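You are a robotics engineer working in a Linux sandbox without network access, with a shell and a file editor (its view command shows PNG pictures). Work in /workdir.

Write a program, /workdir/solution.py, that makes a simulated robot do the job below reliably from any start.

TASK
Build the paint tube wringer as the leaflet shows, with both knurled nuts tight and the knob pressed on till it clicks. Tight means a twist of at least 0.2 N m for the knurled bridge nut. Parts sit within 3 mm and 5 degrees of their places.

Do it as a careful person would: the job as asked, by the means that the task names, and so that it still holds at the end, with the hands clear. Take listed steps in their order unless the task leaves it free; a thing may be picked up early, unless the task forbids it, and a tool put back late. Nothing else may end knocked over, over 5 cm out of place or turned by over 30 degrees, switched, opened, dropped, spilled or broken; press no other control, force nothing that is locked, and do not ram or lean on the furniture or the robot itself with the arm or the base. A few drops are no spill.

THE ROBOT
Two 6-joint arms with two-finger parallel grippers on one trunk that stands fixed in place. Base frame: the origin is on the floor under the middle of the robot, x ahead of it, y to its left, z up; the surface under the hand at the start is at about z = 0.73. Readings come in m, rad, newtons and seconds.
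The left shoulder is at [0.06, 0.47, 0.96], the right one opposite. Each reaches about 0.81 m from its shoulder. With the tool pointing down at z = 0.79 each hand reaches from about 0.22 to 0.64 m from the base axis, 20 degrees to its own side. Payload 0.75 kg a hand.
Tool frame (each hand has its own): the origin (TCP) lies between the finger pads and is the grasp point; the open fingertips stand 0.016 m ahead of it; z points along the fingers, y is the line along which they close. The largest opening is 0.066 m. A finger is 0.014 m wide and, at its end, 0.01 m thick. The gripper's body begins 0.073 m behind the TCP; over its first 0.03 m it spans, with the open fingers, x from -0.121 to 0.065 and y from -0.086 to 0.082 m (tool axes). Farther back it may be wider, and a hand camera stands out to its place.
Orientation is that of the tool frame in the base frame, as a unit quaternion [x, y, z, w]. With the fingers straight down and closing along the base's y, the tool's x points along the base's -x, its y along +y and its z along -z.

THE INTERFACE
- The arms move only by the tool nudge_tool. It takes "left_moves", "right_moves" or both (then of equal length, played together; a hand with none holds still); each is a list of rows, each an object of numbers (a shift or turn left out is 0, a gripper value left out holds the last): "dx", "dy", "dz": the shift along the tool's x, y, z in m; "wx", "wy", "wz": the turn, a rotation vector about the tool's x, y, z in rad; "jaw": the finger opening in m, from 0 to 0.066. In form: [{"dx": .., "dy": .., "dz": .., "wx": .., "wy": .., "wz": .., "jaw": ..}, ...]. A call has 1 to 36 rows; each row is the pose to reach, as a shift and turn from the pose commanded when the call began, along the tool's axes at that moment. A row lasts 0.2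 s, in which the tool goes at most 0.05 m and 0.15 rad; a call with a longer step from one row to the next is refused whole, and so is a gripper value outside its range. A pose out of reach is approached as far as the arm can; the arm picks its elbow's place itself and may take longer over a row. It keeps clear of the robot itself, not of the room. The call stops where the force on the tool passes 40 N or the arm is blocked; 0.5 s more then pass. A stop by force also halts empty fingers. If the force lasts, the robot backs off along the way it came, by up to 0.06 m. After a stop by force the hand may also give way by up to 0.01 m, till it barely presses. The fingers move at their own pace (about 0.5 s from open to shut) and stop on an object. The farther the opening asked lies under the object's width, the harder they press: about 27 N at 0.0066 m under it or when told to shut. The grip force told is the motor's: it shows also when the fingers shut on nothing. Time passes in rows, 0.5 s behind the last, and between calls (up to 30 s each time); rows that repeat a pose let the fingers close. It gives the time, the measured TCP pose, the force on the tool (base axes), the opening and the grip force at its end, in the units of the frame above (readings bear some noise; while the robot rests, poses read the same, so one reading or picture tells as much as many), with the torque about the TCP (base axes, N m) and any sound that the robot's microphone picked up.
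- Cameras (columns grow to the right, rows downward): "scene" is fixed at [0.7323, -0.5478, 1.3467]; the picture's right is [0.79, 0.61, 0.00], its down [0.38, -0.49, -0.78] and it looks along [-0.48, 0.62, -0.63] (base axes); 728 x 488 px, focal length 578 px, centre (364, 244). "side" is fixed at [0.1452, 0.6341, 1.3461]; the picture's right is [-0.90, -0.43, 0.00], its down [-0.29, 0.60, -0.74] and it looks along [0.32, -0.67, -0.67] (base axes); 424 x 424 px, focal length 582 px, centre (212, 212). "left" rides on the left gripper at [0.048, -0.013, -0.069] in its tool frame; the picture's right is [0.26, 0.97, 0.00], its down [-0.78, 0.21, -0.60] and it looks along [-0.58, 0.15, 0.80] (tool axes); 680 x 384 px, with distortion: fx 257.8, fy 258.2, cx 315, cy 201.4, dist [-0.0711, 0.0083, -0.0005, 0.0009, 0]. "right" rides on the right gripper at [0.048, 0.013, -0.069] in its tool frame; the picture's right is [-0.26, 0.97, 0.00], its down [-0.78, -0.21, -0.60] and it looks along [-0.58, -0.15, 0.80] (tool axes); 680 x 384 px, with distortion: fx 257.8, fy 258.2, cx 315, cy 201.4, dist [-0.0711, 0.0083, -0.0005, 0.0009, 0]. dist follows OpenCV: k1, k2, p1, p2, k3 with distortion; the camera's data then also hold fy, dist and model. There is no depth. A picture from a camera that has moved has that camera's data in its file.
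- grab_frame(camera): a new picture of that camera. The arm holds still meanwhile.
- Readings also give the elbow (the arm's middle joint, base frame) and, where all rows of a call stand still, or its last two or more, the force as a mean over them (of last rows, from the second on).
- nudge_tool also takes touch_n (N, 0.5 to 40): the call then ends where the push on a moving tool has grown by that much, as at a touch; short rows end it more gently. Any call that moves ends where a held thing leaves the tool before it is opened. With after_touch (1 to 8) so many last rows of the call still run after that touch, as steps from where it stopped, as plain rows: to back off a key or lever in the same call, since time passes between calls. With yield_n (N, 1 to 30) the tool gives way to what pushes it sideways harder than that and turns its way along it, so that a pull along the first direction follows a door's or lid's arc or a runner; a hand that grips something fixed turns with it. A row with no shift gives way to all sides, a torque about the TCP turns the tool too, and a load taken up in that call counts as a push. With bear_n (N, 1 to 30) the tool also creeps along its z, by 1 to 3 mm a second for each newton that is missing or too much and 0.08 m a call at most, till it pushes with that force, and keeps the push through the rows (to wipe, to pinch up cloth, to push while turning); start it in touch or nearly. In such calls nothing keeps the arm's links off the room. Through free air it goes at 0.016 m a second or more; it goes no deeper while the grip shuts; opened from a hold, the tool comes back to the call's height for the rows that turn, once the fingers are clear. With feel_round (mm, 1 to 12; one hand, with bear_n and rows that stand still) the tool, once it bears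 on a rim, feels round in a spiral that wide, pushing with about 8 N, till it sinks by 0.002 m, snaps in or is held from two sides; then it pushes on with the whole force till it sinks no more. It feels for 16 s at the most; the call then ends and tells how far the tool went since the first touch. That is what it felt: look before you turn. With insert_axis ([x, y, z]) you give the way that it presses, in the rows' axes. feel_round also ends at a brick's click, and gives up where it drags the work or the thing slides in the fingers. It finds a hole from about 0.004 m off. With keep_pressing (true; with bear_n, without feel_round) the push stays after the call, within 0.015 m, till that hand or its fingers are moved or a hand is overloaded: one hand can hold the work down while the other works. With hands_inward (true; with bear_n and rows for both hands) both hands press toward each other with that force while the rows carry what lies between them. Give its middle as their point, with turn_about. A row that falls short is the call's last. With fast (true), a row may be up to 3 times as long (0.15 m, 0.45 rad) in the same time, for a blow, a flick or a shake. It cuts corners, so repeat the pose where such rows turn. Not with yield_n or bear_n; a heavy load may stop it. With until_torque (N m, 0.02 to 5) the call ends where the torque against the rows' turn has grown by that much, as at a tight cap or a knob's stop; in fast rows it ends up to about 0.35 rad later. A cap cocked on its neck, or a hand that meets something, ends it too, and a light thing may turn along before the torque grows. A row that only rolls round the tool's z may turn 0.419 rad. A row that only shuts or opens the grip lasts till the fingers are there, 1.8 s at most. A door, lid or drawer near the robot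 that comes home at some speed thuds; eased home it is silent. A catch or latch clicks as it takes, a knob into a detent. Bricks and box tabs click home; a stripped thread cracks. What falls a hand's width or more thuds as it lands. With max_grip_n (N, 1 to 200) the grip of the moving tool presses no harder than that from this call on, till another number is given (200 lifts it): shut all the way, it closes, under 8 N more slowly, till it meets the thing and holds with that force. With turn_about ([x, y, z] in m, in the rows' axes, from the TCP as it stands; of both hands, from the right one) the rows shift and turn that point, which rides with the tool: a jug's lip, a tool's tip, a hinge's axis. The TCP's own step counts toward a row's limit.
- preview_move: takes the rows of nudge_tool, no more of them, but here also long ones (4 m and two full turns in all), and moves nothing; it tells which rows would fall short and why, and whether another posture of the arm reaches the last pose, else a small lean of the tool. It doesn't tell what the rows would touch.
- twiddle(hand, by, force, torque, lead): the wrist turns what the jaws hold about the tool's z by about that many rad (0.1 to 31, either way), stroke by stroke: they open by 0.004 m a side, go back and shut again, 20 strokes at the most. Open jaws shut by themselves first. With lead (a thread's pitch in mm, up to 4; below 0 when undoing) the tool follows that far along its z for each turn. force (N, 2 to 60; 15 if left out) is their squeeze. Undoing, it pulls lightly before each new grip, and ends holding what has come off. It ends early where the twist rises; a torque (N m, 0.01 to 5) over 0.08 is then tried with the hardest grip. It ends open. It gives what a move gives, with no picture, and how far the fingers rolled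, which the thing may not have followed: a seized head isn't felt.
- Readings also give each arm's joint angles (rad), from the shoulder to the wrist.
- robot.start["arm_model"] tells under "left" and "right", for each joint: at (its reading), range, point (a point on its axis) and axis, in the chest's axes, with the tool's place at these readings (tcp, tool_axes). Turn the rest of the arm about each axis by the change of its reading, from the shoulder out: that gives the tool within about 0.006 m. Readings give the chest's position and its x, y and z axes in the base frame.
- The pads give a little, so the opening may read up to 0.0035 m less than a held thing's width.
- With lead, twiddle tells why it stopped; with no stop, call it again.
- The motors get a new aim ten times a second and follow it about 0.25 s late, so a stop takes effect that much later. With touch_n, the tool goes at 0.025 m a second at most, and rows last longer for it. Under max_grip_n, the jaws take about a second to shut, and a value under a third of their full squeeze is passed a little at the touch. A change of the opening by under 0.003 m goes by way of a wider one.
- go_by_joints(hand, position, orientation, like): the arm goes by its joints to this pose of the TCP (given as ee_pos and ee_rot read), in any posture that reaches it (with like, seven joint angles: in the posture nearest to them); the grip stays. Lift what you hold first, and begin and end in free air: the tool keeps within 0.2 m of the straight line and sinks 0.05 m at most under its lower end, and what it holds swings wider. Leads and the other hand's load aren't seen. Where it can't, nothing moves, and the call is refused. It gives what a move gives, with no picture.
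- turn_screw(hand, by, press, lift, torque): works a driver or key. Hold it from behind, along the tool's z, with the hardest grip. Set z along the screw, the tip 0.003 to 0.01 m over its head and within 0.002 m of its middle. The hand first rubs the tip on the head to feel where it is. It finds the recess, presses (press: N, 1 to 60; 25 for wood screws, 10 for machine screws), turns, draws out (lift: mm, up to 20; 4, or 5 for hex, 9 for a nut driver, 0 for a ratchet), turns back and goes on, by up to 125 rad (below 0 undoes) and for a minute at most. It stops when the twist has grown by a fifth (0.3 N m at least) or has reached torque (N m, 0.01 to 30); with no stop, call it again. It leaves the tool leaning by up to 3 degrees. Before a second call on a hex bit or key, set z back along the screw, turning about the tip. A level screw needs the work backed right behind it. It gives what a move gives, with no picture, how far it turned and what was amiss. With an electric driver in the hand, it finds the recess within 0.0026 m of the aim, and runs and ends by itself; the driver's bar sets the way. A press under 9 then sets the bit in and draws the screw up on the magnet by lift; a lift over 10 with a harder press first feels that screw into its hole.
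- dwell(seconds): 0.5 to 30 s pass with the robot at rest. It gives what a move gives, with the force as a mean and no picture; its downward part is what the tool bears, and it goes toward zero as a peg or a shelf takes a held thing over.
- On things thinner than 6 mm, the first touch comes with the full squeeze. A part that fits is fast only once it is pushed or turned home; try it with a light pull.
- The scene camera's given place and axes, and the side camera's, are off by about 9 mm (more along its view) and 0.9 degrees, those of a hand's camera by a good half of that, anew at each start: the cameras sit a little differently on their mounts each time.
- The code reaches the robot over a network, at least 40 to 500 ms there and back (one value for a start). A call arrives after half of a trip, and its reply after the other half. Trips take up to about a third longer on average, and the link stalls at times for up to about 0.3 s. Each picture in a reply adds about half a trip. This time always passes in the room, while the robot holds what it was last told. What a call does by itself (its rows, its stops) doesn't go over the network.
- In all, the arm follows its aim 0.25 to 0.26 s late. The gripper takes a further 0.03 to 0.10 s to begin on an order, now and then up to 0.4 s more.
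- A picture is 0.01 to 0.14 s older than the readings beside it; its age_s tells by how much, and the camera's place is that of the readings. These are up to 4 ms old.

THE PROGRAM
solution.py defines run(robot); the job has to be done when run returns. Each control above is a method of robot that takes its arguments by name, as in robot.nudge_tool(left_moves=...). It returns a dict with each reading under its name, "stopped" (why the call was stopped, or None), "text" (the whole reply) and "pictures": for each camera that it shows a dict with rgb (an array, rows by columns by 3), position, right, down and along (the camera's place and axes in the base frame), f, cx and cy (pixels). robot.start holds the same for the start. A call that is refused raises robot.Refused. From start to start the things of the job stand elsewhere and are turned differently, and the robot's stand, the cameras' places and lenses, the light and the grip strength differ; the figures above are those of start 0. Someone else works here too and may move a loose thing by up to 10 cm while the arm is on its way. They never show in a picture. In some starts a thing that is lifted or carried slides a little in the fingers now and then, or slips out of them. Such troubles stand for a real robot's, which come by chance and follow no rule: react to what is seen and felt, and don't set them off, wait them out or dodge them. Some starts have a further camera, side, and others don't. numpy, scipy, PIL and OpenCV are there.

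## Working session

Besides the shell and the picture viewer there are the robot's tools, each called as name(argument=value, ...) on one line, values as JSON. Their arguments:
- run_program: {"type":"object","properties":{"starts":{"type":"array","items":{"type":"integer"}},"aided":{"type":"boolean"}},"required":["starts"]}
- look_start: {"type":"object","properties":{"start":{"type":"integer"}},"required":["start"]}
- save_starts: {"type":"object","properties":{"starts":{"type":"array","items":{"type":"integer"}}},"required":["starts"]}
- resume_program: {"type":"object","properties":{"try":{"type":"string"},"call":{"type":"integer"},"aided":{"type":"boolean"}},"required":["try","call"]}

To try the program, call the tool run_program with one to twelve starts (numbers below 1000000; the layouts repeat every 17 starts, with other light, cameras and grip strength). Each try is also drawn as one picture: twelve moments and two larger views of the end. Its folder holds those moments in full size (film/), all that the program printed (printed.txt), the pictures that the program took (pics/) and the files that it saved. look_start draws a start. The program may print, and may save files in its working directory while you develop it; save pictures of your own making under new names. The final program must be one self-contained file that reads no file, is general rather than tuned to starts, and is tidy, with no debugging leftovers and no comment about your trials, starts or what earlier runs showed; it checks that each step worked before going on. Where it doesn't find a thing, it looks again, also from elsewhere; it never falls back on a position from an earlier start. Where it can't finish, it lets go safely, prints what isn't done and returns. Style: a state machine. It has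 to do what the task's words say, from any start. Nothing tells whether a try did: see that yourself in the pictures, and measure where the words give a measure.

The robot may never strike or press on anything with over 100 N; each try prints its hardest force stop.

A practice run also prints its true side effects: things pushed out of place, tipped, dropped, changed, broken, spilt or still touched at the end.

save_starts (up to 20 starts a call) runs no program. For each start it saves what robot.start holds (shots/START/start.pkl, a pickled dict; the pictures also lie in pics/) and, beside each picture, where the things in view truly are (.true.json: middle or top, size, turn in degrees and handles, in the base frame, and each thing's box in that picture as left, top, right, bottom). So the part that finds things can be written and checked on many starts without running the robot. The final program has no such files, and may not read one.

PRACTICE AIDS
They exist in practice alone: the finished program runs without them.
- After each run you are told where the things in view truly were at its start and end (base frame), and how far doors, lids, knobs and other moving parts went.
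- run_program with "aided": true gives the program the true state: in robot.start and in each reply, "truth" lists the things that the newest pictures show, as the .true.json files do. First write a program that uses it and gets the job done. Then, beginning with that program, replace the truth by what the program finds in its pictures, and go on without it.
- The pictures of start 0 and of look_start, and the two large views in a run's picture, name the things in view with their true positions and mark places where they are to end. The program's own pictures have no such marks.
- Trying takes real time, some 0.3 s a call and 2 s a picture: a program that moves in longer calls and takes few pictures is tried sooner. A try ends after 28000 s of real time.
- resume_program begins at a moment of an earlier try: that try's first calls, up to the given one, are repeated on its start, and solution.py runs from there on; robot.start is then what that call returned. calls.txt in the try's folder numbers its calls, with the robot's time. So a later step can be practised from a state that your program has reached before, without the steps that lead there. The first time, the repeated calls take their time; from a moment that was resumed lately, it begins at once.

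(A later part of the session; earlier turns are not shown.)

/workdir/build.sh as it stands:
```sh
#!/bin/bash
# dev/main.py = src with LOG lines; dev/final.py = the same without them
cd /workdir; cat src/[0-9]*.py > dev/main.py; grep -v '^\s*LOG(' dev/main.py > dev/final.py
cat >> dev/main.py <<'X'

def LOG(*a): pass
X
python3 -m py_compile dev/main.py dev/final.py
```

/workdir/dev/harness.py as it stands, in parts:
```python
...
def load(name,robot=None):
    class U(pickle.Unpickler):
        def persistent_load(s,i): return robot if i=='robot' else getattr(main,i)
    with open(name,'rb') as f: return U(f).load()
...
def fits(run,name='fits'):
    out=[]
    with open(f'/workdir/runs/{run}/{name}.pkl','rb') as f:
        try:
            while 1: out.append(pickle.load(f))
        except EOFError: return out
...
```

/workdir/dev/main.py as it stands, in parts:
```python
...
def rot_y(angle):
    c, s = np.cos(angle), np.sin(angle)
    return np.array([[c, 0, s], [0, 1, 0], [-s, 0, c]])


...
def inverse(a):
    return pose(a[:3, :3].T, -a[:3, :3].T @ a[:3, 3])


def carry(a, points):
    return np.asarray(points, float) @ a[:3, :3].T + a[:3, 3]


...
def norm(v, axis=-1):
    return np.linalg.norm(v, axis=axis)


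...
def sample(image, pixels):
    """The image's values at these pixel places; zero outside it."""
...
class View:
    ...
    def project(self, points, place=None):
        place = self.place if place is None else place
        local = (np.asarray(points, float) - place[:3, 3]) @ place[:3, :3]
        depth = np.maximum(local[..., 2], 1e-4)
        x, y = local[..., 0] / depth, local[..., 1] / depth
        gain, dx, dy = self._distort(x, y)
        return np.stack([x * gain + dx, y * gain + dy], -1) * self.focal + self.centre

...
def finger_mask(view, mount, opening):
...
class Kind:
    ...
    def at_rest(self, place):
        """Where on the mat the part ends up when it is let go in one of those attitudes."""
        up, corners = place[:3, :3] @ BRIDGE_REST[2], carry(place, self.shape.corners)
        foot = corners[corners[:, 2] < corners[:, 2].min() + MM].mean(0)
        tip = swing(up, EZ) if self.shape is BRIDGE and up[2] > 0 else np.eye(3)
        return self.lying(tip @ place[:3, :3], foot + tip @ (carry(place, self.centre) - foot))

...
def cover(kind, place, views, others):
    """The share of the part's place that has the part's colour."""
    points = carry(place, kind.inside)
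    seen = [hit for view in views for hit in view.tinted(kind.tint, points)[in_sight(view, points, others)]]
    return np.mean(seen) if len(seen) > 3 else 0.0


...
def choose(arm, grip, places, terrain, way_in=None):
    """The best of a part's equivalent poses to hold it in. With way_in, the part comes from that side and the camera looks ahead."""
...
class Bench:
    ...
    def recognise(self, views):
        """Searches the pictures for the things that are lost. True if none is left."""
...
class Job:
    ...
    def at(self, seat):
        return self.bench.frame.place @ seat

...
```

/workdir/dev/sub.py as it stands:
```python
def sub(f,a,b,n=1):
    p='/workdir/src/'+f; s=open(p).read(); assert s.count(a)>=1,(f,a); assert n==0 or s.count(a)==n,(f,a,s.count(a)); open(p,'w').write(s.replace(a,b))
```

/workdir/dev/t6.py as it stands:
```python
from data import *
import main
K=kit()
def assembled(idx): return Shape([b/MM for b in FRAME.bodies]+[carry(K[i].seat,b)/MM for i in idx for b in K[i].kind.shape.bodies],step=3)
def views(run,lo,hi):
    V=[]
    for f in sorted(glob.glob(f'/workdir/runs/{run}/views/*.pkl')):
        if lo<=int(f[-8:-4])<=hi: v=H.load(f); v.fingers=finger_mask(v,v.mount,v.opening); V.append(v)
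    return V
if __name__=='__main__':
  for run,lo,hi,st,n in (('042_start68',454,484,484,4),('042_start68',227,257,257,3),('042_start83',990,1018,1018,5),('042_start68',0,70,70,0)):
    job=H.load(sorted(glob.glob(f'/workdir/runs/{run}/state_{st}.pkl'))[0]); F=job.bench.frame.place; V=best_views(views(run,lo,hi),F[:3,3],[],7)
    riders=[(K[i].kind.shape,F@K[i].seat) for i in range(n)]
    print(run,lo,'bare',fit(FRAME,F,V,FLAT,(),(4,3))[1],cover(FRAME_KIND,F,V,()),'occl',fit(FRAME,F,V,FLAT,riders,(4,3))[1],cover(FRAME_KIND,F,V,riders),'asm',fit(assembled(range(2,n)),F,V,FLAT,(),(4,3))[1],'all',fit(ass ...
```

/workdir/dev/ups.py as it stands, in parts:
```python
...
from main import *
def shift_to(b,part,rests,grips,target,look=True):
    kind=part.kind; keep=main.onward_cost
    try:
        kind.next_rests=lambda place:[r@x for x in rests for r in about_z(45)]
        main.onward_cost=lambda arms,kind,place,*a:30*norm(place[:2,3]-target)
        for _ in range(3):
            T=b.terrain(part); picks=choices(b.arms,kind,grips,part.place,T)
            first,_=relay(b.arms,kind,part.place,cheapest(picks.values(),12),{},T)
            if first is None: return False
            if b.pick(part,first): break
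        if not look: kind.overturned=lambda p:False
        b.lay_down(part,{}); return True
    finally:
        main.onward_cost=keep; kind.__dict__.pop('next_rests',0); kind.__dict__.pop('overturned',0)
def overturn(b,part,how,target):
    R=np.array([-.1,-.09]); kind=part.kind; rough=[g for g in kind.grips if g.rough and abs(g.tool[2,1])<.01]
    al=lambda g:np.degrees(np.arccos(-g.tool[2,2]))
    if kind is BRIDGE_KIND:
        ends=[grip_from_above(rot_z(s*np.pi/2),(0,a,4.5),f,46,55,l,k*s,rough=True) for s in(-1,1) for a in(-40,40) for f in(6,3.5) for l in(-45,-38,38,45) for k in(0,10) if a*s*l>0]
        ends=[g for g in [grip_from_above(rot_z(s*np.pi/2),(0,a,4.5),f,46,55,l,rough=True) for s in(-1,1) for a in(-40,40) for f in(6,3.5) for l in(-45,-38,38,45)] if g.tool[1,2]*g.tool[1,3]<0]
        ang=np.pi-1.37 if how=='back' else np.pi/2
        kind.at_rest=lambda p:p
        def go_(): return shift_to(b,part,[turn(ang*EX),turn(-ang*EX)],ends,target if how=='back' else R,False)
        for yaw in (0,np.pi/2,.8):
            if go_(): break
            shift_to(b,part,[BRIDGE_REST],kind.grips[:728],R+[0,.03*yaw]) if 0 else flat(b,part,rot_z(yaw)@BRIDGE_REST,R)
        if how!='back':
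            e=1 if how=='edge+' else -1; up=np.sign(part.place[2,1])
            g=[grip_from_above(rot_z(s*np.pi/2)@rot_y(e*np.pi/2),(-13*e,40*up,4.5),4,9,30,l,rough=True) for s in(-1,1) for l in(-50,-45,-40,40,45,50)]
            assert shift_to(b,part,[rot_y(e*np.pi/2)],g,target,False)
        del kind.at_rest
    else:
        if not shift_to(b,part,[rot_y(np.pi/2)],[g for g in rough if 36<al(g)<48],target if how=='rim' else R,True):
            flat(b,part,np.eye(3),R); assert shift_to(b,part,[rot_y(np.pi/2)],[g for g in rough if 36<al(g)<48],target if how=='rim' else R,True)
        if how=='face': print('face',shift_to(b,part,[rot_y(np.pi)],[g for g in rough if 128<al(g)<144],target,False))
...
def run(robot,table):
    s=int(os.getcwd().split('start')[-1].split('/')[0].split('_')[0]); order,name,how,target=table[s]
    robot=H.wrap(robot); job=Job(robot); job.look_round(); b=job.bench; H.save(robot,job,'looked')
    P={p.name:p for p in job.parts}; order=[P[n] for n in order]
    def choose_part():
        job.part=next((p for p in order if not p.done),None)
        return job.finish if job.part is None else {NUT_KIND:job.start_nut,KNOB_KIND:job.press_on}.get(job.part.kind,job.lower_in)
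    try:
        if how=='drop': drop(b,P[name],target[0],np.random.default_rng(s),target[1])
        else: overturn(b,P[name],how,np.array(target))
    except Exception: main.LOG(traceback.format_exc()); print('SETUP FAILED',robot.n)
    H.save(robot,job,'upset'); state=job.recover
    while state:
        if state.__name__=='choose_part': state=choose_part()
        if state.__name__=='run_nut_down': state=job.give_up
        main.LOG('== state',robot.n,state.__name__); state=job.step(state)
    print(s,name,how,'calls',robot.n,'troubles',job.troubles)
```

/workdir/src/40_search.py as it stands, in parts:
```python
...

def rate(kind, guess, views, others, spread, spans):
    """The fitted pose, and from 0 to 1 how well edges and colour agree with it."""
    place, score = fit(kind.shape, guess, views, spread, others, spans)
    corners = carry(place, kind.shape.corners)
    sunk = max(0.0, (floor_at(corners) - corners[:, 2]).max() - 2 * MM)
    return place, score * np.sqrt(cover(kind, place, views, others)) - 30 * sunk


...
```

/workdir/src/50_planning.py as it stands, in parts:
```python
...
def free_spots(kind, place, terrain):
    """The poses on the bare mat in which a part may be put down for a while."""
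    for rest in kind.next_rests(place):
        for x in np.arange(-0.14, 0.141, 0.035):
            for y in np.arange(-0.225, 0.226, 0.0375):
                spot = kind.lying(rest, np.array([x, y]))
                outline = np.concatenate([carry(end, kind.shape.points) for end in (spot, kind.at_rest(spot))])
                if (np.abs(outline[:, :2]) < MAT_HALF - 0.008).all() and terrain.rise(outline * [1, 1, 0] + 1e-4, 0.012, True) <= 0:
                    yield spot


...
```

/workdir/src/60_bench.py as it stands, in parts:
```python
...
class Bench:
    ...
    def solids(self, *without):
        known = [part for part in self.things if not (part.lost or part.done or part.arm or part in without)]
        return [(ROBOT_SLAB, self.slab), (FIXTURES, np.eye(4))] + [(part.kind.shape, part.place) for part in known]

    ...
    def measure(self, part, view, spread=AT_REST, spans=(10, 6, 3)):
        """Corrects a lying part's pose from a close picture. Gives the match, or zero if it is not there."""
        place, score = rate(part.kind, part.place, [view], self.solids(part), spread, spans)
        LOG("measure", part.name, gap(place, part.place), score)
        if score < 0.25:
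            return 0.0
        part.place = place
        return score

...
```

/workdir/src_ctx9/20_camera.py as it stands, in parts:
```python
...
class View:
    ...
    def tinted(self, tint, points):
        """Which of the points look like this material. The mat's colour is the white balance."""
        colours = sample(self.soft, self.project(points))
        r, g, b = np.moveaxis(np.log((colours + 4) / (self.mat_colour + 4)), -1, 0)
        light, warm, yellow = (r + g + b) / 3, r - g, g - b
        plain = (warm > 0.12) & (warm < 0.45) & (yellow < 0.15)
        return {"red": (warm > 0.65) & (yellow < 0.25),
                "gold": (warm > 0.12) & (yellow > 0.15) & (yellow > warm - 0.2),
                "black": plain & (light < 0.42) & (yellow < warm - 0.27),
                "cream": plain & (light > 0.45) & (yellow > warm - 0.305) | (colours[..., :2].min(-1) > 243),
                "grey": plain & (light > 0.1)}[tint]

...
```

```bash
cd /workdir/dev; cat > t16.py <<'E'
from t6 import *
import main
def lwy(v,p):
    c=sample(v.soft,v.project(p)); r,g,b=np.log((c+4)/(v.mat_colour+4)).T; return np.median(c,0).round(),np.median(np.c_[(r+g+b)/3,r-g,g-b],0).round(2)
np.set_printoptions(precision=2)
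for run in sorted(glob.glob('/workdir/runs/04[2-5]*')):
    run=run.split('/')[-1]; calls=[(int(l.split()[0]),l.split('[')[0].split()[-1],float(l.split()[-1])) for l in open(f'/workdir/runs/{run}/log.txt') if ' measure ' in l and float(l.split()[-1])<.45]
    if not calls or run=='044_start91': continue
    FF=H.fits(run)
    for c,n,s in calls[:3:2]:
        N={'nut':'NUT','knob':'KNOB','bridge':'BRIDGE'}[n]; K=getattr(main,N+'_KIND')
        f=[f for f in FF if f[0]==c and f[1]==N][0]
        v=H.load(f'/workdir/runs/{run}/views/{c:04d}.pkl'); v.fingers=finger_mask(v,v.mount,v.opening); p=v.place@inverse(f[5])@f[3]
        print(run,c,n,s,'edge %.2f cover %.2f'%(f[4],cover(K,p,[v],())),*lwy(v,carry(p,K.inside)))
E
python3 t16.py
```

```text
042_start68 717 knob 0.0 edge 0.50 cover 0.00 [225. 231. 235.] [ 1.14  0.2  -0.13]
042_start68 737 knob 0.0 edge 0.49 cover 0.00 [240. 247. 250.] [ 1.21  0.2  -0.13]
042_start71 206 nut 0.0 edge 0.05 cover 0.00 [79. 99. 87.] [ 0.23 -0.01  0.01]
042_start71 702 knob 0.0 edge 0.54 cover 0.00 [240. 244. 246.] [ 1.07  0.22 -0.1 ]
042_start72 640 nut 0.32 edge 0.83 cover 0.19 [255. 255. 250.] [ 1.21  0.21 -0.09]
042_start72 675 nut 0.33 edge 0.85 cover 0.19 [255. 255. 247.] [ 1.21  0.21 -0.08]
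042_start74 207 nut 0.0 edge 0.05 cover 0.00 [56. 71. 61.] [-0.3   0.01  0.02]
042_start76 160 bridge 0.444 edge 0.44 cover 1.00 [53. 57. 63.] [-0.16  0.23 -0.14]
042_start76 290 nut 0.436 edge 0.67 cover 0.43 [251. 252. 176.] [1.13 0.29 0.21]
042_start83 477 nut 0.372 edge 0.37 cover 1.00 [158. 115.  48.] [0.29 0.54 0.71]
043_start85 655 knob 0.0 edge 0.53 cover 0.00 [242. 229. 221.] [ 1.18  0.24 -0.12]
043_start85 675 knob 0.0 edge 0.52 cover 0.00 [232. 219. 211.] [ 1.14  0.24 -0.12]
043_start88 214 nut 0.0 edge 0.08 cover 0.00 [188. 170. 151.] [ 0.8   0.31 -0.01]
043_start92 722 knob 0.0 edge 0.15 cover 0.00 [51. 66. 60.] [-0.21 -0.02  0.  ]
043_start93 190 nut 0.403 edge 0.74 cover 0.29 [255. 255. 254.] [ 1.19  0.2  -0.1 ]
043_start95 626 knob 0.378 edge 0.38 cover 1.00 [255. 249. 230.] [ 0.93  0.25 -0.03]
043_start96 233 nut 0.0 edge 0.08 cover 0.00 [ 77. 100.  93.] [ 0.04 -0.01 -0.  ]
044_start112 371 nut 0.0 edge 0.00 cover 0.00 [192. 173. 157.] [ 0.64  0.3  -0.04]
044_start89 228 nut 0.429 edge 0.64 cover 0.45 [255. 246. 163.] [0.98 0.25 0.18]
044_start89 298 nut 0.4 edge 0.68 cover 0.33 [251. 243. 172.] [0.98 0.25 0.07]
044_start97 771 knob 0.347 edge 0.35 cover 0.99 [197. 182. 152.] [0.86 0.31 0.02]
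045_start100 80 knob 0.425 edge 0.43 cover 0.98 [166. 154. 132.] [0.84 0.32 0.04]
045_start100 208 knob 0.241 edge 0.58 cover 0.17 [216. 214. 202.] [ 1.17  0.26 -0.05]
045_start93 153 bridge 0.362 edge 0.39 cover 0.88 [89. 86. 85.] [ 0.08  0.25 -0.08]
045_start94 155 bridge 0.0828 edge 0.09 cover 0.83 [49. 44. 40.] [-0.49  0.25 -0.1 ]
045_start98 108 knob 0.274 edge 0.50 cover 0.30 [130. 107.  81.] [0.2  0.36 0.12]
045_start98 222 knob 0.442 edge 0.49 cover 0.83 [255. 254. 253.] [ 1.11  0.23 -0.11]
```

```bash
cd /workdir; grep -H "found" runs/04[2-5]*/log.txt | awk '$NF<0.45' | sed 's/runs\///; s/\/log.txt:/ /' | cut -c1-110; grep -E "nut" runs/044_start112/log.txt | grep -E "found|plan" 
```

```text
042_start68 257 found frame <-0.3,0.9,-0.0 y1 t0> 0.273
042_start68 484 found frame <-0.7,1.6,-0.0 y1 t0> 0.207
042_start76 852 found frame <-1.3,1.8,-0.0 y-0 t0> 0.342
042_start76 1571 found frame <1.2,-1.6,-0.0 y1 t0> 0.34
042_start78 65 found knob <-65.5,-301.2,-8.0 y0 t0> 0.439
042_start83 524 found frame <0.5,1.9,-0.0 y1 t0> 0.294
042_start83 1018 found frame <4.6,-0.6,-0.0 y5 t0> 0.319
043_start100 70 found knob <-135.3,-263.5,-2.9 y3 t39> 0.447
043_start85 682 found knob <-106.8,25.3,0.0 y-0 t0> 0.434
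043_start88 218 found left nut <10.8,402.3,89.9 y-91 t84> 0.328
043_start95 65 found knob <-65.5,-301.3,-8.0 y0 t0> 0.41
044_start112 65 found knob <-65.6,-301.2,-8.0 y0 t0> 0.396
044_start90 70 found knob <-37.3,-268.3,-2.9 y-42 t38> 0.413
044_start91 518 found bridge <-192.2,-176.4,10.7 y-1 t46> 0.344
044_start91 549 found bridge <-192.2,-176.4,9.6 y178 t46> 0.295
044_start91 639 found bridge <-192.1,-150.2,10.5 y178 t46> 0.284
044_start97 70 found knob <-56.4,-330.5,-8.0 y-0 t0> 0.386
044_start97 218 found knob <-56.6,-330.2,-8.0 y-0 t0> 0.36
044_start97 266 found knob <-56.6,-330.3,-8.0 y-0 t0> 0.355
045_start100 76 found knob <-135.3,-263.2,-2.6 y3 t39> 0.435
045_start92 134 found bridge <-101.1,-79.5,52.2 y44 t90> 0.342
045_start93 149 found bridge <-66.7,-147.3,23.0 y131 t90> 0.443
045_start95 72 found knob <-65.7,-301.3,-8.0 y-0 t0> 0.415
045_start95 154 found knob <-65.9,-301.5,-8.0 y0 t0> 0.419
045_start98 219 found knob <-50.5,-157.8,23.0 y180 t0> 0.354
65 found left nut <89.0,-37.7,-0.0 y-0 t0> 0.767
65 found right nut <17.2,-293.7,-8.0 y0 t0> 0.685
377 found right nut <10.5,-352.8,-8.0 y0 t0> 0.681
```

```bash
cd /workdir/dev; cat > /tmp/e7.py <<'E'
from sub import sub
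sub('20_camera.py','''        return {"red": (warm > 0.65) & (yellow < 0.25),
                "gold": (warm > 0.12) & (yellow > 0.15) & (yellow > warm - 0.2),
''','''        glare = plain & (light > 0.85) & (warm < 0.265) | (colours[..., :2].min(-1) > 243)
        return {"red": (warm > 0.65) & (yellow < 0.25),
                "gold": (warm > 0.12) & (yellow > 0.15) & (yellow > warm - 0.2) | glare,
''')
sub('20_camera.py','''(yellow > warm - 0.305) | (colours[..., :2].min(-1) > 243),''','''(yellow > warm - 0.305) | glare,''')
sub('40_search.py','''def rate(kind, guess, views, others, spread, spans):''','''def rate(kind, guess, views, others, spread, spans, least_cover=0.0):''')
sub('40_search.py','''np.sqrt(cover(kind, place, views, others))''','''np.sqrt(max(least_cover, cover(kind, place, views, others)))''')
sub('60_bench.py','''self.solids(part), spread, spans)
''','''self.solids(part), spread, spans, least_cover=0.4)
''')
sub('50_planning.py','''np.concatenate([carry(end, kind.shape.points) for end in (spot, kind.at_rest(spot))])''','''np.concatenate([carry(end, np.r_[kind.shape.points, kind.inside]) for end in (spot, kind.at_rest(spot))])''')
E
PYTHONPATH=. python3 /tmp/e7.py && ../build.sh; (for r in "045_start95 76 0 76" "045_start100 76 0 76"; do ls /workdir/runs/${r%% *}/state_* | head -3; done)
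```

```text
/workdir/runs/045_start95/state_117.pkl
/workdir/runs/045_start95/state_72.pkl
/workdir/runs/045_start100/state_102.pkl
/workdir/runs/045_start100/state_76.pkl
```

```bash
cd /workdir/dev; python3 - <<'E'
from sub import sub
sub('20_camera.py','(yellow > warm - 0.2) | glare,','(yellow > warm - 0.2),')
E
../build.sh; cat > t18.py <<'E'
# replays the first search of runs and compares with the logged finds
from t6 import *
import time
for run in sys.argv[1:]:
    st=sorted(int(f.split('_')[-1][:-4]) for f in glob.glob(f'/workdir/runs/{run}/state_*.pkl'))[0]
    job=H.load(f'/workdir/runs/{run}/state_{st}.pkl'); b=job.bench; V=[v for v in views(run,0,st) if v.located]; old=[p.place for p in b.things]; o=[]
    main.LOG=lambda *a: o.append((a[1],a[2],a[3])) if a[0]=='found' else 0
    for p in b.things: p.lost=True; p.place=None
    t=time.time(); ok=b.recognise(V[-36:])
    print(run,ok,' '.join(f'{n[:3]} {s:.2f}/{min(norm((p-q)[:3,3]) for q in old)*1e3:.1f}' for n,p,s in o),f'{time.time()-t:.0f}s',flush=True)
E
(python3 t18.py 045_start87 045_start89 045_start92 045_start93 044_start90 044_start97 044_start112 > /tmp/a.txt 2>&1 & python3 t18.py 045_start94 045_start95 045_start98 045_start100 044_start91 044_start99 044_start105 > /tmp/b.txt 2>&1; wait); cat /tmp/a.txt /tmp/b.txt
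```

```text
045_start87 True fra 0.65/0.0 ste 0.70/0.0 bra 0.70/0.0 bri 0.75/0.0 lef 0.78/0.0 rig 0.72/0.0 kno 0.60/0.0 51s
045_start89 True fra 0.59/0.0 ste 0.61/0.1 bra 0.69/0.0 bri 0.67/0.0 lef 0.75/0.0 rig 0.75/0.0 kno 0.64/0.0 54s
045_start92 True fra 0.63/0.0 ste 0.72/0.0 bra 0.70/0.0 bri 0.64/0.0 lef 0.70/0.0 rig 0.69/0.0 kno 0.68/0.0 51s
045_start93 True fra 0.63/0.0 ste 0.73/0.0 bra 0.75/0.2 bri 0.53/0.0 lef 0.73/0.0 rig 0.70/0.0 kno 0.62/0.0 61s
044_start90 True fra 0.59/0.0 ste 0.68/0.0 bra 0.76/0.0 bri 0.59/0.0 lef 0.71/0.0 rig 0.67/0.0 kno 0.41/0.0 99s
044_start97 True fra 0.60/0.0 ste 0.66/0.0 bra 0.71/0.1 bri 0.73/0.0 lef 0.76/0.0 rig 0.75/0.0 kno 0.39/0.0 85s
044_start112 True fra 0.59/0.0 ste 0.63/0.1 bra 0.73/0.0 bri 0.66/0.0 lef 0.77/0.0 rig 0.69/0.0 kno 0.40/0.0 93s
045_start94 True fra 0.57/0.0 ste 0.62/0.0 bra 0.68/0.0 bri 0.67/0.0 lef 0.73/0.0 rig 0.66/0.0 kno 0.56/0.0 49s
045_start95 True fra 0.64/0.0 ste 0.70/0.0 bra 0.74/0.1 bri 0.68/0.0 lef 0.79/0.0 rig 0.70/0.0 kno 0.42/0.0 98s
045_start98 True fra 0.59/0.0 ste 0.65/0.0 bra 0.69/0.0 bri 0.64/0.0 lef 0.73/0.0 rig 0.71/0.0 kno 0.65/0.0 55s
045_start100 True fra 0.61/0.0 ste 0.70/0.0 bra 0.71/0.0 bri 0.65/0.0 lef 0.75/0.0 rig 0.73/0.0 kno 0.43/0.0 106s
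044_start91 True fra 0.59/0.0 ste 0.63/0.0 bra 0.68/0.1 bri 0.63/0.0 lef 0.75/0.0 rig 0.70/0.0 kno 0.63/0.0 45s
044_start99 True fra 0.60/0.0 ste 0.64/0.0 bra 0.71/0.0 bri 0.67/0.0 lef 0.77/0.0 rig 0.70/0.0 kno 0.60/0.0 47s
044_start105 True fra 0.58/0.0 ste 0.61/0.0 bra 0.69/0.0 bri 0.58/0.0 lef 0.73/0.0 rig 0.70/0.0 kno 0.67/0.0 49s
```

```bash
cd /workdir/dev; python3 - <<'E'
s=open('ups.py').read()
s=s.replace("def shift_to(b,part,rests,grips,target,look=True):","def shift_to(b,part,rests,grips,target,look=True,then=None):")
s=s.replace("main.onward_cost=lambda arms,kind,place,*a:30*norm(place[:2,3]-target)","main.onward_cost=lambda arms,kind,place,l,T,lim:30*norm(place[:2,3]-target)+(50*all(choose(a,g,place@kind.turns,T).cost>6 for g in then for a in arms) if then and 30*norm(place[:2,3]-target)<lim else 0)")
s=s.replace("target if how=='rim' else R,True)","target if how=='rim' else R,True,[g for g in rough if 130<al(g)<142][::2] if how=='face' else None)")
s=s.replace("assert shift_to(b,part,[rot_y(e*np.pi/2)],g,target,False)","assert shift_to(b,part,[rot_y(e*np.pi/2)],g,target,False)")
s=s.replace("""    try:
        if how=='drop'""","""    if 'nut' in name:
        nuts=[P['left nut'],P['right nut']]; pl=sorted((n.place for n in nuts),key=lambda p:-p[1,3]); nuts[0].place,nuts[1].place=pl
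        job.nut_order=lambda place:(norm((place-job.at(job.part.seat))[:3,3])>.015,-norm((place-pl[1])[:3,3]))
    try:
        if how=='drop'""")
open('ups.py','w').write(s)
E
cat > /workdir/solution.py <<'E'
import sys; sys.path.insert(0,'/workdir/dev')
import ups
B=['bridge']; N=['bridge','left nut']; K=['steel roller','knob']; R=['steel roller','brass roller']
T={87:(R,'steel roller','drop',(.09,.05)),89:(R,'brass roller','drop',(.08,.05)),92:(B,'bridge','drop',(.13,.5)),93:(B,'bridge','drop',(.14,.5)),90:(B,'bridge','drop',(.14,.6)),
   94:(N,'left nut','face',(-.11,0.05)),95:(N,'left nut','drop',(.13,.5)),84:(N,'left nut','drop',(.13,.6)),98:(K,'knob','drop',(.12,.6)),100:(K,'knob','drop',(.12,.6))}
def run(robot): ups.run(robot,T)
E
python3 -c "import ups"
```

```text
(no output)
```

run_program(starts=[87,89,92,93,90,94,95,84,98,100])

```text
start 87: the program ran to its end; ended at 496 s after 217 calls; force stops 0; side effects: none; picture: runs/046_start87/film.png
truly, at the start (base frame, m): steel drive roller middle [0.43, 0.243, 0.753], turned 0.0 degrees; brass roller middle [0.53, 0.255, 0.753], turned 0.0 degrees; black bridge middle [0.395, -0.186, 0.738], turned -7.0 degrees; knurled bridge nut middle [0.596, 0.234, 0.745], turned -30.0 degrees; knurled bridge nut middle [0.346, -0.103, 0.745], turned 99.0 degrees; cream knob middle [0.637, -0.026, 0.749], turned 9.0 degrees; wringer frame middle [0.493, 0.08, 0.784], turned -90.0 degrees; wringer work mat middle [0.49, 0.08, 0.743], turned -90.0 degrees
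truly, at the end (base frame, m): steel drive roller middle [0.51, 0.069, 0.776], turned 0.0 degrees; brass roller middle [0.51, 0.079, 0.798], turned 0.0 degrees; black bridge middle [0.395, -0.186, 0.738], turned -7.0 degrees; knurled bridge nut middle [0.596, 0.234, 0.745], turned -30.0 degrees; knurled bridge nut middle [0.346, -0.103, 0.745], turned 100.0 degrees; cream knob middle [0.637, -0.026, 0.749], turned 9.0 degrees
The wringer is built.
87 steel roller drop calls 217 troubles 0

start 89: the program ran to its end; ended at 457 s after 205 calls; force stops 0; side effects: none; picture: runs/046_start89/film.png
truly, at the start (base frame, m): steel drive roller middle [0.329, 0.243, 0.753], turned 0.0 degrees; brass roller middle [0.429, 0.255, 0.753], turned 0.0 degrees; black bridge middle [0.485, -0.026, 0.745], turned -20.0 degrees; knurled bridge nut middle [0.378, -0.126, 0.745], turned 38.0 degrees; knurled bridge nut middle [0.244, -0.077, 0.745], turned 97.0 degrees; cream knob middle [0.292, 0.021, 0.749], turned 163.0 degrees; wringer frame middle [0.392, 0.08, 0.784], turned -90.0 degrees; wringer work mat middle [0.39, 0.08, 0.743], turned -90.0 degrees; wringer leaflet middle [0.693, 0.116, 0.863], turned -88.0 degrees
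truly, at the end (base frame, m): steel drive roller middle [0.41, 0.069, 0.776], turned 0.0 degrees; brass roller middle [0.41, 0.08, 0.798], turned -180.0 degrees; black bridge middle [0.485, -0.026, 0.745], turned -20.0 degrees; knurled bridge nut middle [0.378, -0.126, 0.745], turned 38.0 degrees; knurled bridge nut middle [0.244, -0.077, 0.745], turned 97.0 degrees; cream knob middle [0.292, 0.021, 0.749], turned 163.0 degrees; wringer frame middle [0.393, 0.08, 0.784], turned -90.0 degrees
The wringer is built.
89 brass roller drop calls 205 troubles 0

start 92: the program ran to its end; ended at 430 s after 178 calls; force stops 0; side effects: none; picture: runs/046_start92/film.png
truly, at the start (base frame, m): steel drive roller middle [0.379, 0.093, 0.753], turned 0.0 degrees; brass roller middle [0.479, 0.105, 0.753], turned 0.0 degrees; black bridge middle [0.461, -0.232, 0.747], turned -80.0 degrees; knurled bridge nut middle [0.475, -0.336, 0.741], turned -36.0 degrees; knurled bridge nut middle [0.587, -0.089, 0.745], turned -122.0 degrees; cream knob middle [0.31, -0.27, 0.749], turned 89.0 degrees; wringer frame middle [0.443, -0.07, 0.784], turned -90.0 degrees; wringer work mat middle [0.44, -0.07, 0.743], turned -90.0 degrees
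truly, at the end (base frame, m): steel drive roller middle [0.38, 0.093, 0.753], turned 0.0 degrees; brass roller middle [0.48, 0.105, 0.753], turned 0.0 degrees; black bridge middle [0.467, -0.07, 0.812], turned -90.0 degrees; knurled bridge nut middle [0.475, -0.337, 0.741], turned -36.0 degrees; knurled bridge nut middle [0.587, -0.089, 0.745], turned -122.0 degrees; cream knob middle [0.31, -0.27, 0.749], turned 89.0 degrees
The wringer is built.
92 bridge drop calls 178 troubles 0

start 93: the program ran to its end; ended at 803 s after 289 calls; force stops 0; side effects: none; picture: runs/046_start93/film.png
truly, at the start (base frame, m): steel drive roller middle [0.279, 0.293, 0.753], turned 0.0 degrees; brass roller middle [0.379, 0.305, 0.753], turned 0.0 degrees; black bridge middle [0.434, -0.037, 0.748], turned -172.0 degrees; knurled bridge nut middle [0.447, 0.026, 0.745], turned -90.0 degrees; knurled bridge nut middle [0.339, 0.033, 0.745], turned -81.0 degrees; cream knob middle [0.412, -0.101, 0.749], turned -175.0 degrees; wringer frame middle [0.342, 0.13, 0.784], turned -90.0 degrees; wringer work mat middle [0.34, 0.13, 0.743], turned -90.0 degrees; wringer leaflet middle [0.658, 0.078, 0.863], turned -100.0 degrees
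truly, at the end (base frame, m): steel drive roller middle [0.279, 0.293, 0.753], turned 0.0 degrees; brass roller middle [0.379, 0.305, 0.753], turned 0.0 degrees; black bridge middle [0.382, 0.028, 0.754], turned -151.0 degrees; knurled bridge nut middle [0.447, 0.026, 0.745], turned -90.0 degrees; knurled bridge nut middle [0.34, 0.032, 0.747], turned -81.0 degrees; cream knob middle [0.412, -0.101, 0.749], turned -175.0 degrees; wringer frame middle [0.342, 0.13, 0.784], turned -90.0 degrees; wringer work mat middle [0.34, 0.13, 0.743], turned -90.0 degrees
Trouble: no hand can take the bridge
Trouble: no hand can take the bridge
Trouble: no hand can take the bridge
Trouble: no hand can take the bridge
Trouble: no hand can take the bridge
Not done: steel roller, brass roller, bridge, left nut, right nut, knob
93 bridge drop calls 289 troubles 5

start 90: the program ran to its end; ended at 460 s after 164 calls; force stops 0; side effects: none; picture: runs/046_start90/film.png
truly, at the start (base frame, m): steel drive roller middle [0.28, 0.293, 0.753], turned 0.0 degrees; brass roller middle [0.38, 0.305, 0.753], turned 0.0 degrees; black bridge middle [0.373, -0.01, 0.747], turned -79.0 degrees; knurled bridge nut middle [0.476, -0.028, 0.745], turned 47.0 degrees; knurled bridge nut middle [0.278, -0.016, 0.745], turned -6.0 degrees; cream knob middle [0.298, -0.143, 0.744], turned -23.0 degrees; wringer frame middle [0.343, 0.13, 0.784], turned -90.0 degrees; wringer work mat middle [0.34, 0.13, 0.743], turned -90.0 degrees; wringer leaflet middle [0.652, 0.098, 0.863], turned -96.0 degrees
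truly, at the end (base frame, m): steel drive roller middle [0.28, 0.293, 0.753], turned 0.0 degrees; brass roller middle [0.38, 0.305, 0.753], turned 0.0 degrees; black bridge middle [0.367, 0.131, 0.812], turned -90.0 degrees; knurled bridge nut middle [0.476, -0.028, 0.745], turned 47.0 degrees; knurled bridge nut middle [0.278, -0.016, 0.745], turned -6.0 degrees; cream knob middle [0.298, -0.143, 0.744], turned -23.0 degrees; wringer frame middle [0.343, 0.13, 0.784], turned -90.0 degrees; wringer work mat middle [0.34, 0.13, 0.743], turned -90.0 degrees
The wringer is built.
90 bridge drop calls 164 troubles 0

start 94: the program crashed; ended at 272 s after 97 calls; force stops 0; side effects: none; picture: runs/046_start94/film.png
truly, at the start (base frame, m): steel drive roller middle [0.43, 0.343, 0.753], turned 0.0 degrees; brass roller middle [0.53, 0.355, 0.753], turned 0.0 degrees; black bridge middle [0.575, -0.037, 0.745], turned -164.0 degrees; knurled bridge nut middle [0.643, 0.254, 0.745], turned 104.0 degrees; knurled bridge nut middle [0.455, -0.068, 0.745], turned 31.0 degrees; cream knob middle [0.371, -0.073, 0.749], turned -129.0 degrees; wringer frame middle [0.493, 0.18, 0.784], turned -90.0 degrees; wringer work mat middle [0.49, 0.18, 0.743], turned -90.0 degrees
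truly, at the end (base frame, m): steel drive roller middle [0.43, 0.343, 0.753], turned 0.0 degrees; brass roller middle [0.53, 0.355, 0.753], turned 0.0 degrees; black bridge middle [0.575, -0.037, 0.745], turned -164.0 degrees; knurled bridge nut middle [0.386, 0.107, 0.751], turned -45.0 degrees; knurled bridge nut middle [0.455, -0.068, 0.745], turned 31.0 degrees; cream knob middle [0.371, -0.073, 0.749], turned -129.0 degrees; wringer frame middle [0.493, 0.18, 0.784], turned -90.0 degrees; wringer work mat middle [0.49, 0.18, 0.743], turned -90.0 degrees; wringer leaflet middle [0.774, 0.18, 0.863], turned -90.0 degrees
face False
Traceback (most recent call last):
  File "solution.py", line 6, in run
    def run(robot): ups.run(robot,T)
                    ~~~~~~~^^^^^^^^^
  File "/workdir/dev/ups.py", line 65, in run
    H.save(robot,job,'upset'); state=job.recover
    ~~~~~~^^^^^^^^^^^^^^^^^^^
  File "/workdir/dev/harness.py", line 80, in save
    def save(robot,o,tag=''): dump(o,f'state_{robot.n}.pkl'); main.LOG('== state',robot.n,tag,f't={robot.clock}')
                              ~~~~^^^^^^^^^^^^^^^^^^^^^^^^^^
  File "/workdir/dev/harness.py", line 29, in dump
    with open(name,'wb') as f: p=P(f); p.c=consts(); p.dump(o)
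                                                     ~~~~~~^^^
AttributeError: Can't get local object 'run.<locals>.<lambda>'

start 95: the program crashed; ended at 232 s after 86 calls; force stops 0; side effects: none; picture: runs/046_start95/film.png
truly, at the start (base frame, m): steel drive roller middle [0.429, 0.343, 0.753], turned 0.0 degrees; brass roller middle [0.529, 0.355, 0.753], turned 0.0 degrees; black bridge middle [0.508, 0.064, 0.745], turned -180.0 degrees; knurled bridge nut middle [0.579, 0.142, 0.745], turned -96.0 degrees; knurled bridge nut middle [0.507, -0.114, 0.737], turned 44.0 degrees; cream knob middle [0.424, -0.121, 0.741], turned 114.0 degrees; wringer frame middle [0.492, 0.18, 0.784], turned -90.0 degrees; wringer work mat middle [0.49, 0.18, 0.743], turned -90.0 degrees
truly, at the end (base frame, m): steel drive roller middle [0.429, 0.343, 0.753], turned 0.0 degrees; brass roller middle [0.529, 0.355, 0.753], turned 0.0 degrees; black bridge middle [0.508, 0.064, 0.745], turned -180.0 degrees; knurled bridge nut middle [0.572, 0.147, 0.745], turned -145.0 degrees; knurled bridge nut middle [0.507, -0.114, 0.737], turned 44.0 degrees; cream knob middle [0.424, -0.121, 0.741], turned 114.0 degrees; wringer frame middle [0.492, 0.18, 0.784], turned -90.0 degrees; wringer work mat middle [0.49, 0.18, 0.743], turned -90.0 degrees; wringer leaflet middle [0.8, 0.257, 0.863], turned -86.0 degrees
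Traceback (most recent call last):
  File "solution.py", line 6, in run
    def run(robot): ups.run(robot,T)
                    ~~~~~~~^^^^^^^^^
  File "/workdir/dev/ups.py", line 65, in run
    H.save(robot,job,'upset'); state=job.recover
    ~~~~~~^^^^^^^^^^^^^^^^^^^
  File "/workdir/dev/harness.py", line 80, in save
    def save(robot,o,tag=''): dump(o,f'state_{robot.n}.pkl'); main.LOG('== state',robot.n,tag,f't={robot.clock}')
                              ~~~~^^^^^^^^^^^^^^^^^^^^^^^^^^
  File "/workdir/dev/harness.py", line 29, in dump
    with open(name,'wb') as f: p=P(f); p.c=consts(); p.dump(o)
                                                     ~~~~~~^^^
AttributeError: Can't get local object 'run.<locals>.<lambda>'

start 84: the program crashed; ended at 256 s after 90 calls; force stops 0; side effects: none; picture: runs/046_start84/film.png
truly, at the start (base frame, m): steel drive roller middle [0.38, 0.293, 0.753], turned 0.0 degrees; brass roller middle [0.48, 0.305, 0.753], turned 0.0 degrees; black bridge middle [0.476, -0.146, 0.742], turned -86.0 degrees; knurled bridge nut middle [0.564, 0.186, 0.745], turned 178.0 degrees; knurled bridge nut middle [0.331, 0.088, 0.745], turned 36.0 degrees; cream knob middle [0.314, 0.251, 0.749], turned 142.0 degrees; wringer frame middle [0.443, 0.13, 0.784], turned -90.0 degrees; wringer work mat middle [0.44, 0.13, 0.743], turned -90.0 degrees
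truly, at the end (base frame, m): steel drive roller middle [0.38, 0.293, 0.753], turned 0.0 degrees; brass roller middle [0.48, 0.305, 0.753], turned 0.0 degrees; black bridge middle [0.476, -0.146, 0.742], turned -86.0 degrees; knurled bridge nut middle [0.601, 0.207, 0.752], turned -116.0 degrees; knurled bridge nut middle [0.331, 0.088, 0.745], turned 36.0 degrees; cream knob middle [0.314, 0.251, 0.749], turned 142.0 degrees; wringer frame middle [0.442, 0.13, 0.784], turned -90.0 degrees; wringer work mat middle [0.44, 0.13, 0.743], turned -90.0 degrees; wringer leaflet middle [0.766, 0.138, 0.863], turned -90.0 degrees
Traceback (most recent call last):
  File "solution.py", line 6, in run
    def run(robot): ups.run(robot,T)
                    ~~~~~~~^^^^^^^^^
  File "/workdir/dev/ups.py", line 65, in run
    H.save(robot,job,'upset'); state=job.recover
    ~~~~~~^^^^^^^^^^^^^^^^^^^
  File "/workdir/dev/harness.py", line 80, in save
    def save(robot,o,tag=''): dump(o,f'state_{robot.n}.pkl'); main.LOG('== state',robot.n,tag,f't={robot.clock}')
                              ~~~~^^^^^^^^^^^^^^^^^^^^^^^^^^
  File "/workdir/dev/harness.py", line 29, in dump
    with open(name,'wb') as f: p=P(f); p.c=consts(); p.dump(o)
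                                                     ~~~~~~^^^
AttributeError: Can't get local object 'run.<locals>.<lambda>'

start 98: the program ran to its end; ended at 647 s after 230 calls; force stops 0; side effects: none; picture: runs/046_start98/film.png
truly, at the start (base frame, m): steel drive roller middle [0.33, 0.243, 0.753], turned 0.0 degrees; brass roller middle [0.43, 0.255, 0.753], turned 0.0 degrees; black bridge middle [0.486, -0.179, 0.743], turned 178.0 degrees; knurled bridge nut middle [0.375, -0.178, 0.745], turned -135.0 degrees; knurled bridge nut middle [0.53, 0.004, 0.745], turned 105.0 degrees; cream knob middle [0.323, -0.112, 0.749], turned -116.0 degrees; wringer frame middle [0.393, 0.08, 0.784], turned -90.0 degrees; wringer work mat middle [0.39, 0.08, 0.743], turned -90.0 degrees; wringer leaflet middle [0.709, 0.126, 0.863], turned -80.0 degrees
truly, at the end (base frame, m): steel drive roller middle [0.41, 0.069, 0.776], turned 0.0 degrees; brass roller middle [0.429, 0.255, 0.753], turned 0.0 degrees; black bridge middle [0.486, -0.179, 0.743], turned 178.0 degrees; knurled bridge nut middle [0.375, -0.178, 0.745], turned -135.0 degrees; knurled bridge nut middle [0.53, 0.004, 0.745], turned 105.0 degrees; cream knob middle [0.41, 0.015, 0.776], turned 0.0 degrees; wringer frame middle [0.392, 0.08, 0.784], turned -90.0 degrees
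The wringer is built.
98 knob drop calls 230 troubles 0

start 100: the program ran to its end; ended at 1937 s after 642 calls; force stops 0; side effects: wr knob on the floor; picture: runs/046_start100/film.png
truly, at the start (base frame, m): steel drive roller middle [0.38, 0.143, 0.753], turned 0.0 degrees; brass roller middle [0.48, 0.155, 0.753], turned 0.0 degrees; black bridge middle [0.496, -0.248, 0.747], turned 14.0 degrees; knurled bridge nut middle [0.54, -0.098, 0.745], turned 62.0 degrees; knurled bridge nut middle [0.438, -0.129, 0.745], turned -52.0 degrees; cream knob middle [0.305, -0.291, 0.744], turned -115.0 degrees; wringer frame middle [0.443, -0.02, 0.784], turned -90.0 degrees; wringer work mat middle [0.44, -0.02, 0.743], turned -90.0 degrees; wringer leaflet middle [0.746, -0.029, 0.863], turned -86.0 degrees
truly, at the end (base frame, m): steel drive roller middle [0.38, 0.143, 0.753], turned 0.0 degrees; brass roller middle [0.48, 0.155, 0.753], turned 0.0 degrees; black bridge middle [0.496, -0.248, 0.747], turned 14.0 degrees; knurled bridge nut middle [0.54, -0.098, 0.745], turned 62.0 degrees; knurled bridge nut middle [0.438, -0.129, 0.745], turned -52.0 degrees; cream knob middle [0.137, -0.364, 0.011], turned -115.0 degrees
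Trouble: cannot find the knob
Trouble: cannot find the knob
Trouble: cannot find the knob
Trouble: cannot find the knob
Trouble: cannot find the knob
Not done: steel roller, brass roller, bridge, left nut, right nut, knob
100 knob drop calls 642 troubles 5
```

```bash
cd /workdir; ls; cat build.sh; wc -l src/*.py dev/final.py; cat dev/rs.sh; cat solution.py
```

```text
build.sh
dev
pics
runs
shots
solution.py
src
src_ctx8
src_ctx9
start0
v
#!/bin/bash
# dev/main.py = src with LOG lines; dev/final.py = the same without them
cd /workdir; cat src/[0-9]*.py > dev/main.py; grep -v '^\s*LOG(' dev/main.py > dev/final.py
cat >> dev/main.py <<'X'

def LOG(*a): pass
X
python3 -m py_compile dev/main.py dev/final.py
   111 src/10_geometry.py
   290 src/20_camera.py
   147 src/25_shapes.py
    46 src/27_parts.py
   289 src/30_arm.py
   149 src/35_kinds.py
   115 src/40_search.py
   213 src/50_planning.py
   348 src/60_bench.py
   354 src/70_job.py
  2042 dev/final.py
  4104 total
#!/bin/bash
# rs.sh RUN N STATE [UNTIL] -> solution.py resumes there;  no args -> whole run
if [ $# = 0 ]; then c="go.whole(robot)"; else c="go.resume(robot,'$1',$2,'$3','$4')"; fi
printf "import sys; sys.path.insert(0,'/workdir/dev')\nimport go\ndef run(robot):\n    $c\n" > /workdir/solution.py
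import sys; sys.path.insert(0,'/workdir/dev')
import ups
B=['bridge']; N=['bridge','left nut']; K=['steel roller','knob']; R=['steel roller','brass roller']
T={87:(R,'steel roller','drop',(.09,.05)),89:(R,'brass roller','drop',(.08,.05)),92:(B,'bridge','drop',(.13,.5)),93:(B,'bridge','drop',(.14,.5)),90:(B,'bridge','drop',(.14,.6)),
   94:(N,'left nut','face',(-.11,0.05)),95:(N,'left nut','drop',(.13,.5)),84:(N,'left nut','drop',(.13,.6)),98:(K,'knob','drop',(.12,.6)),100:(K,'knob','drop',(.12,.6))}
def run(robot): ups.run(robot,T)
```

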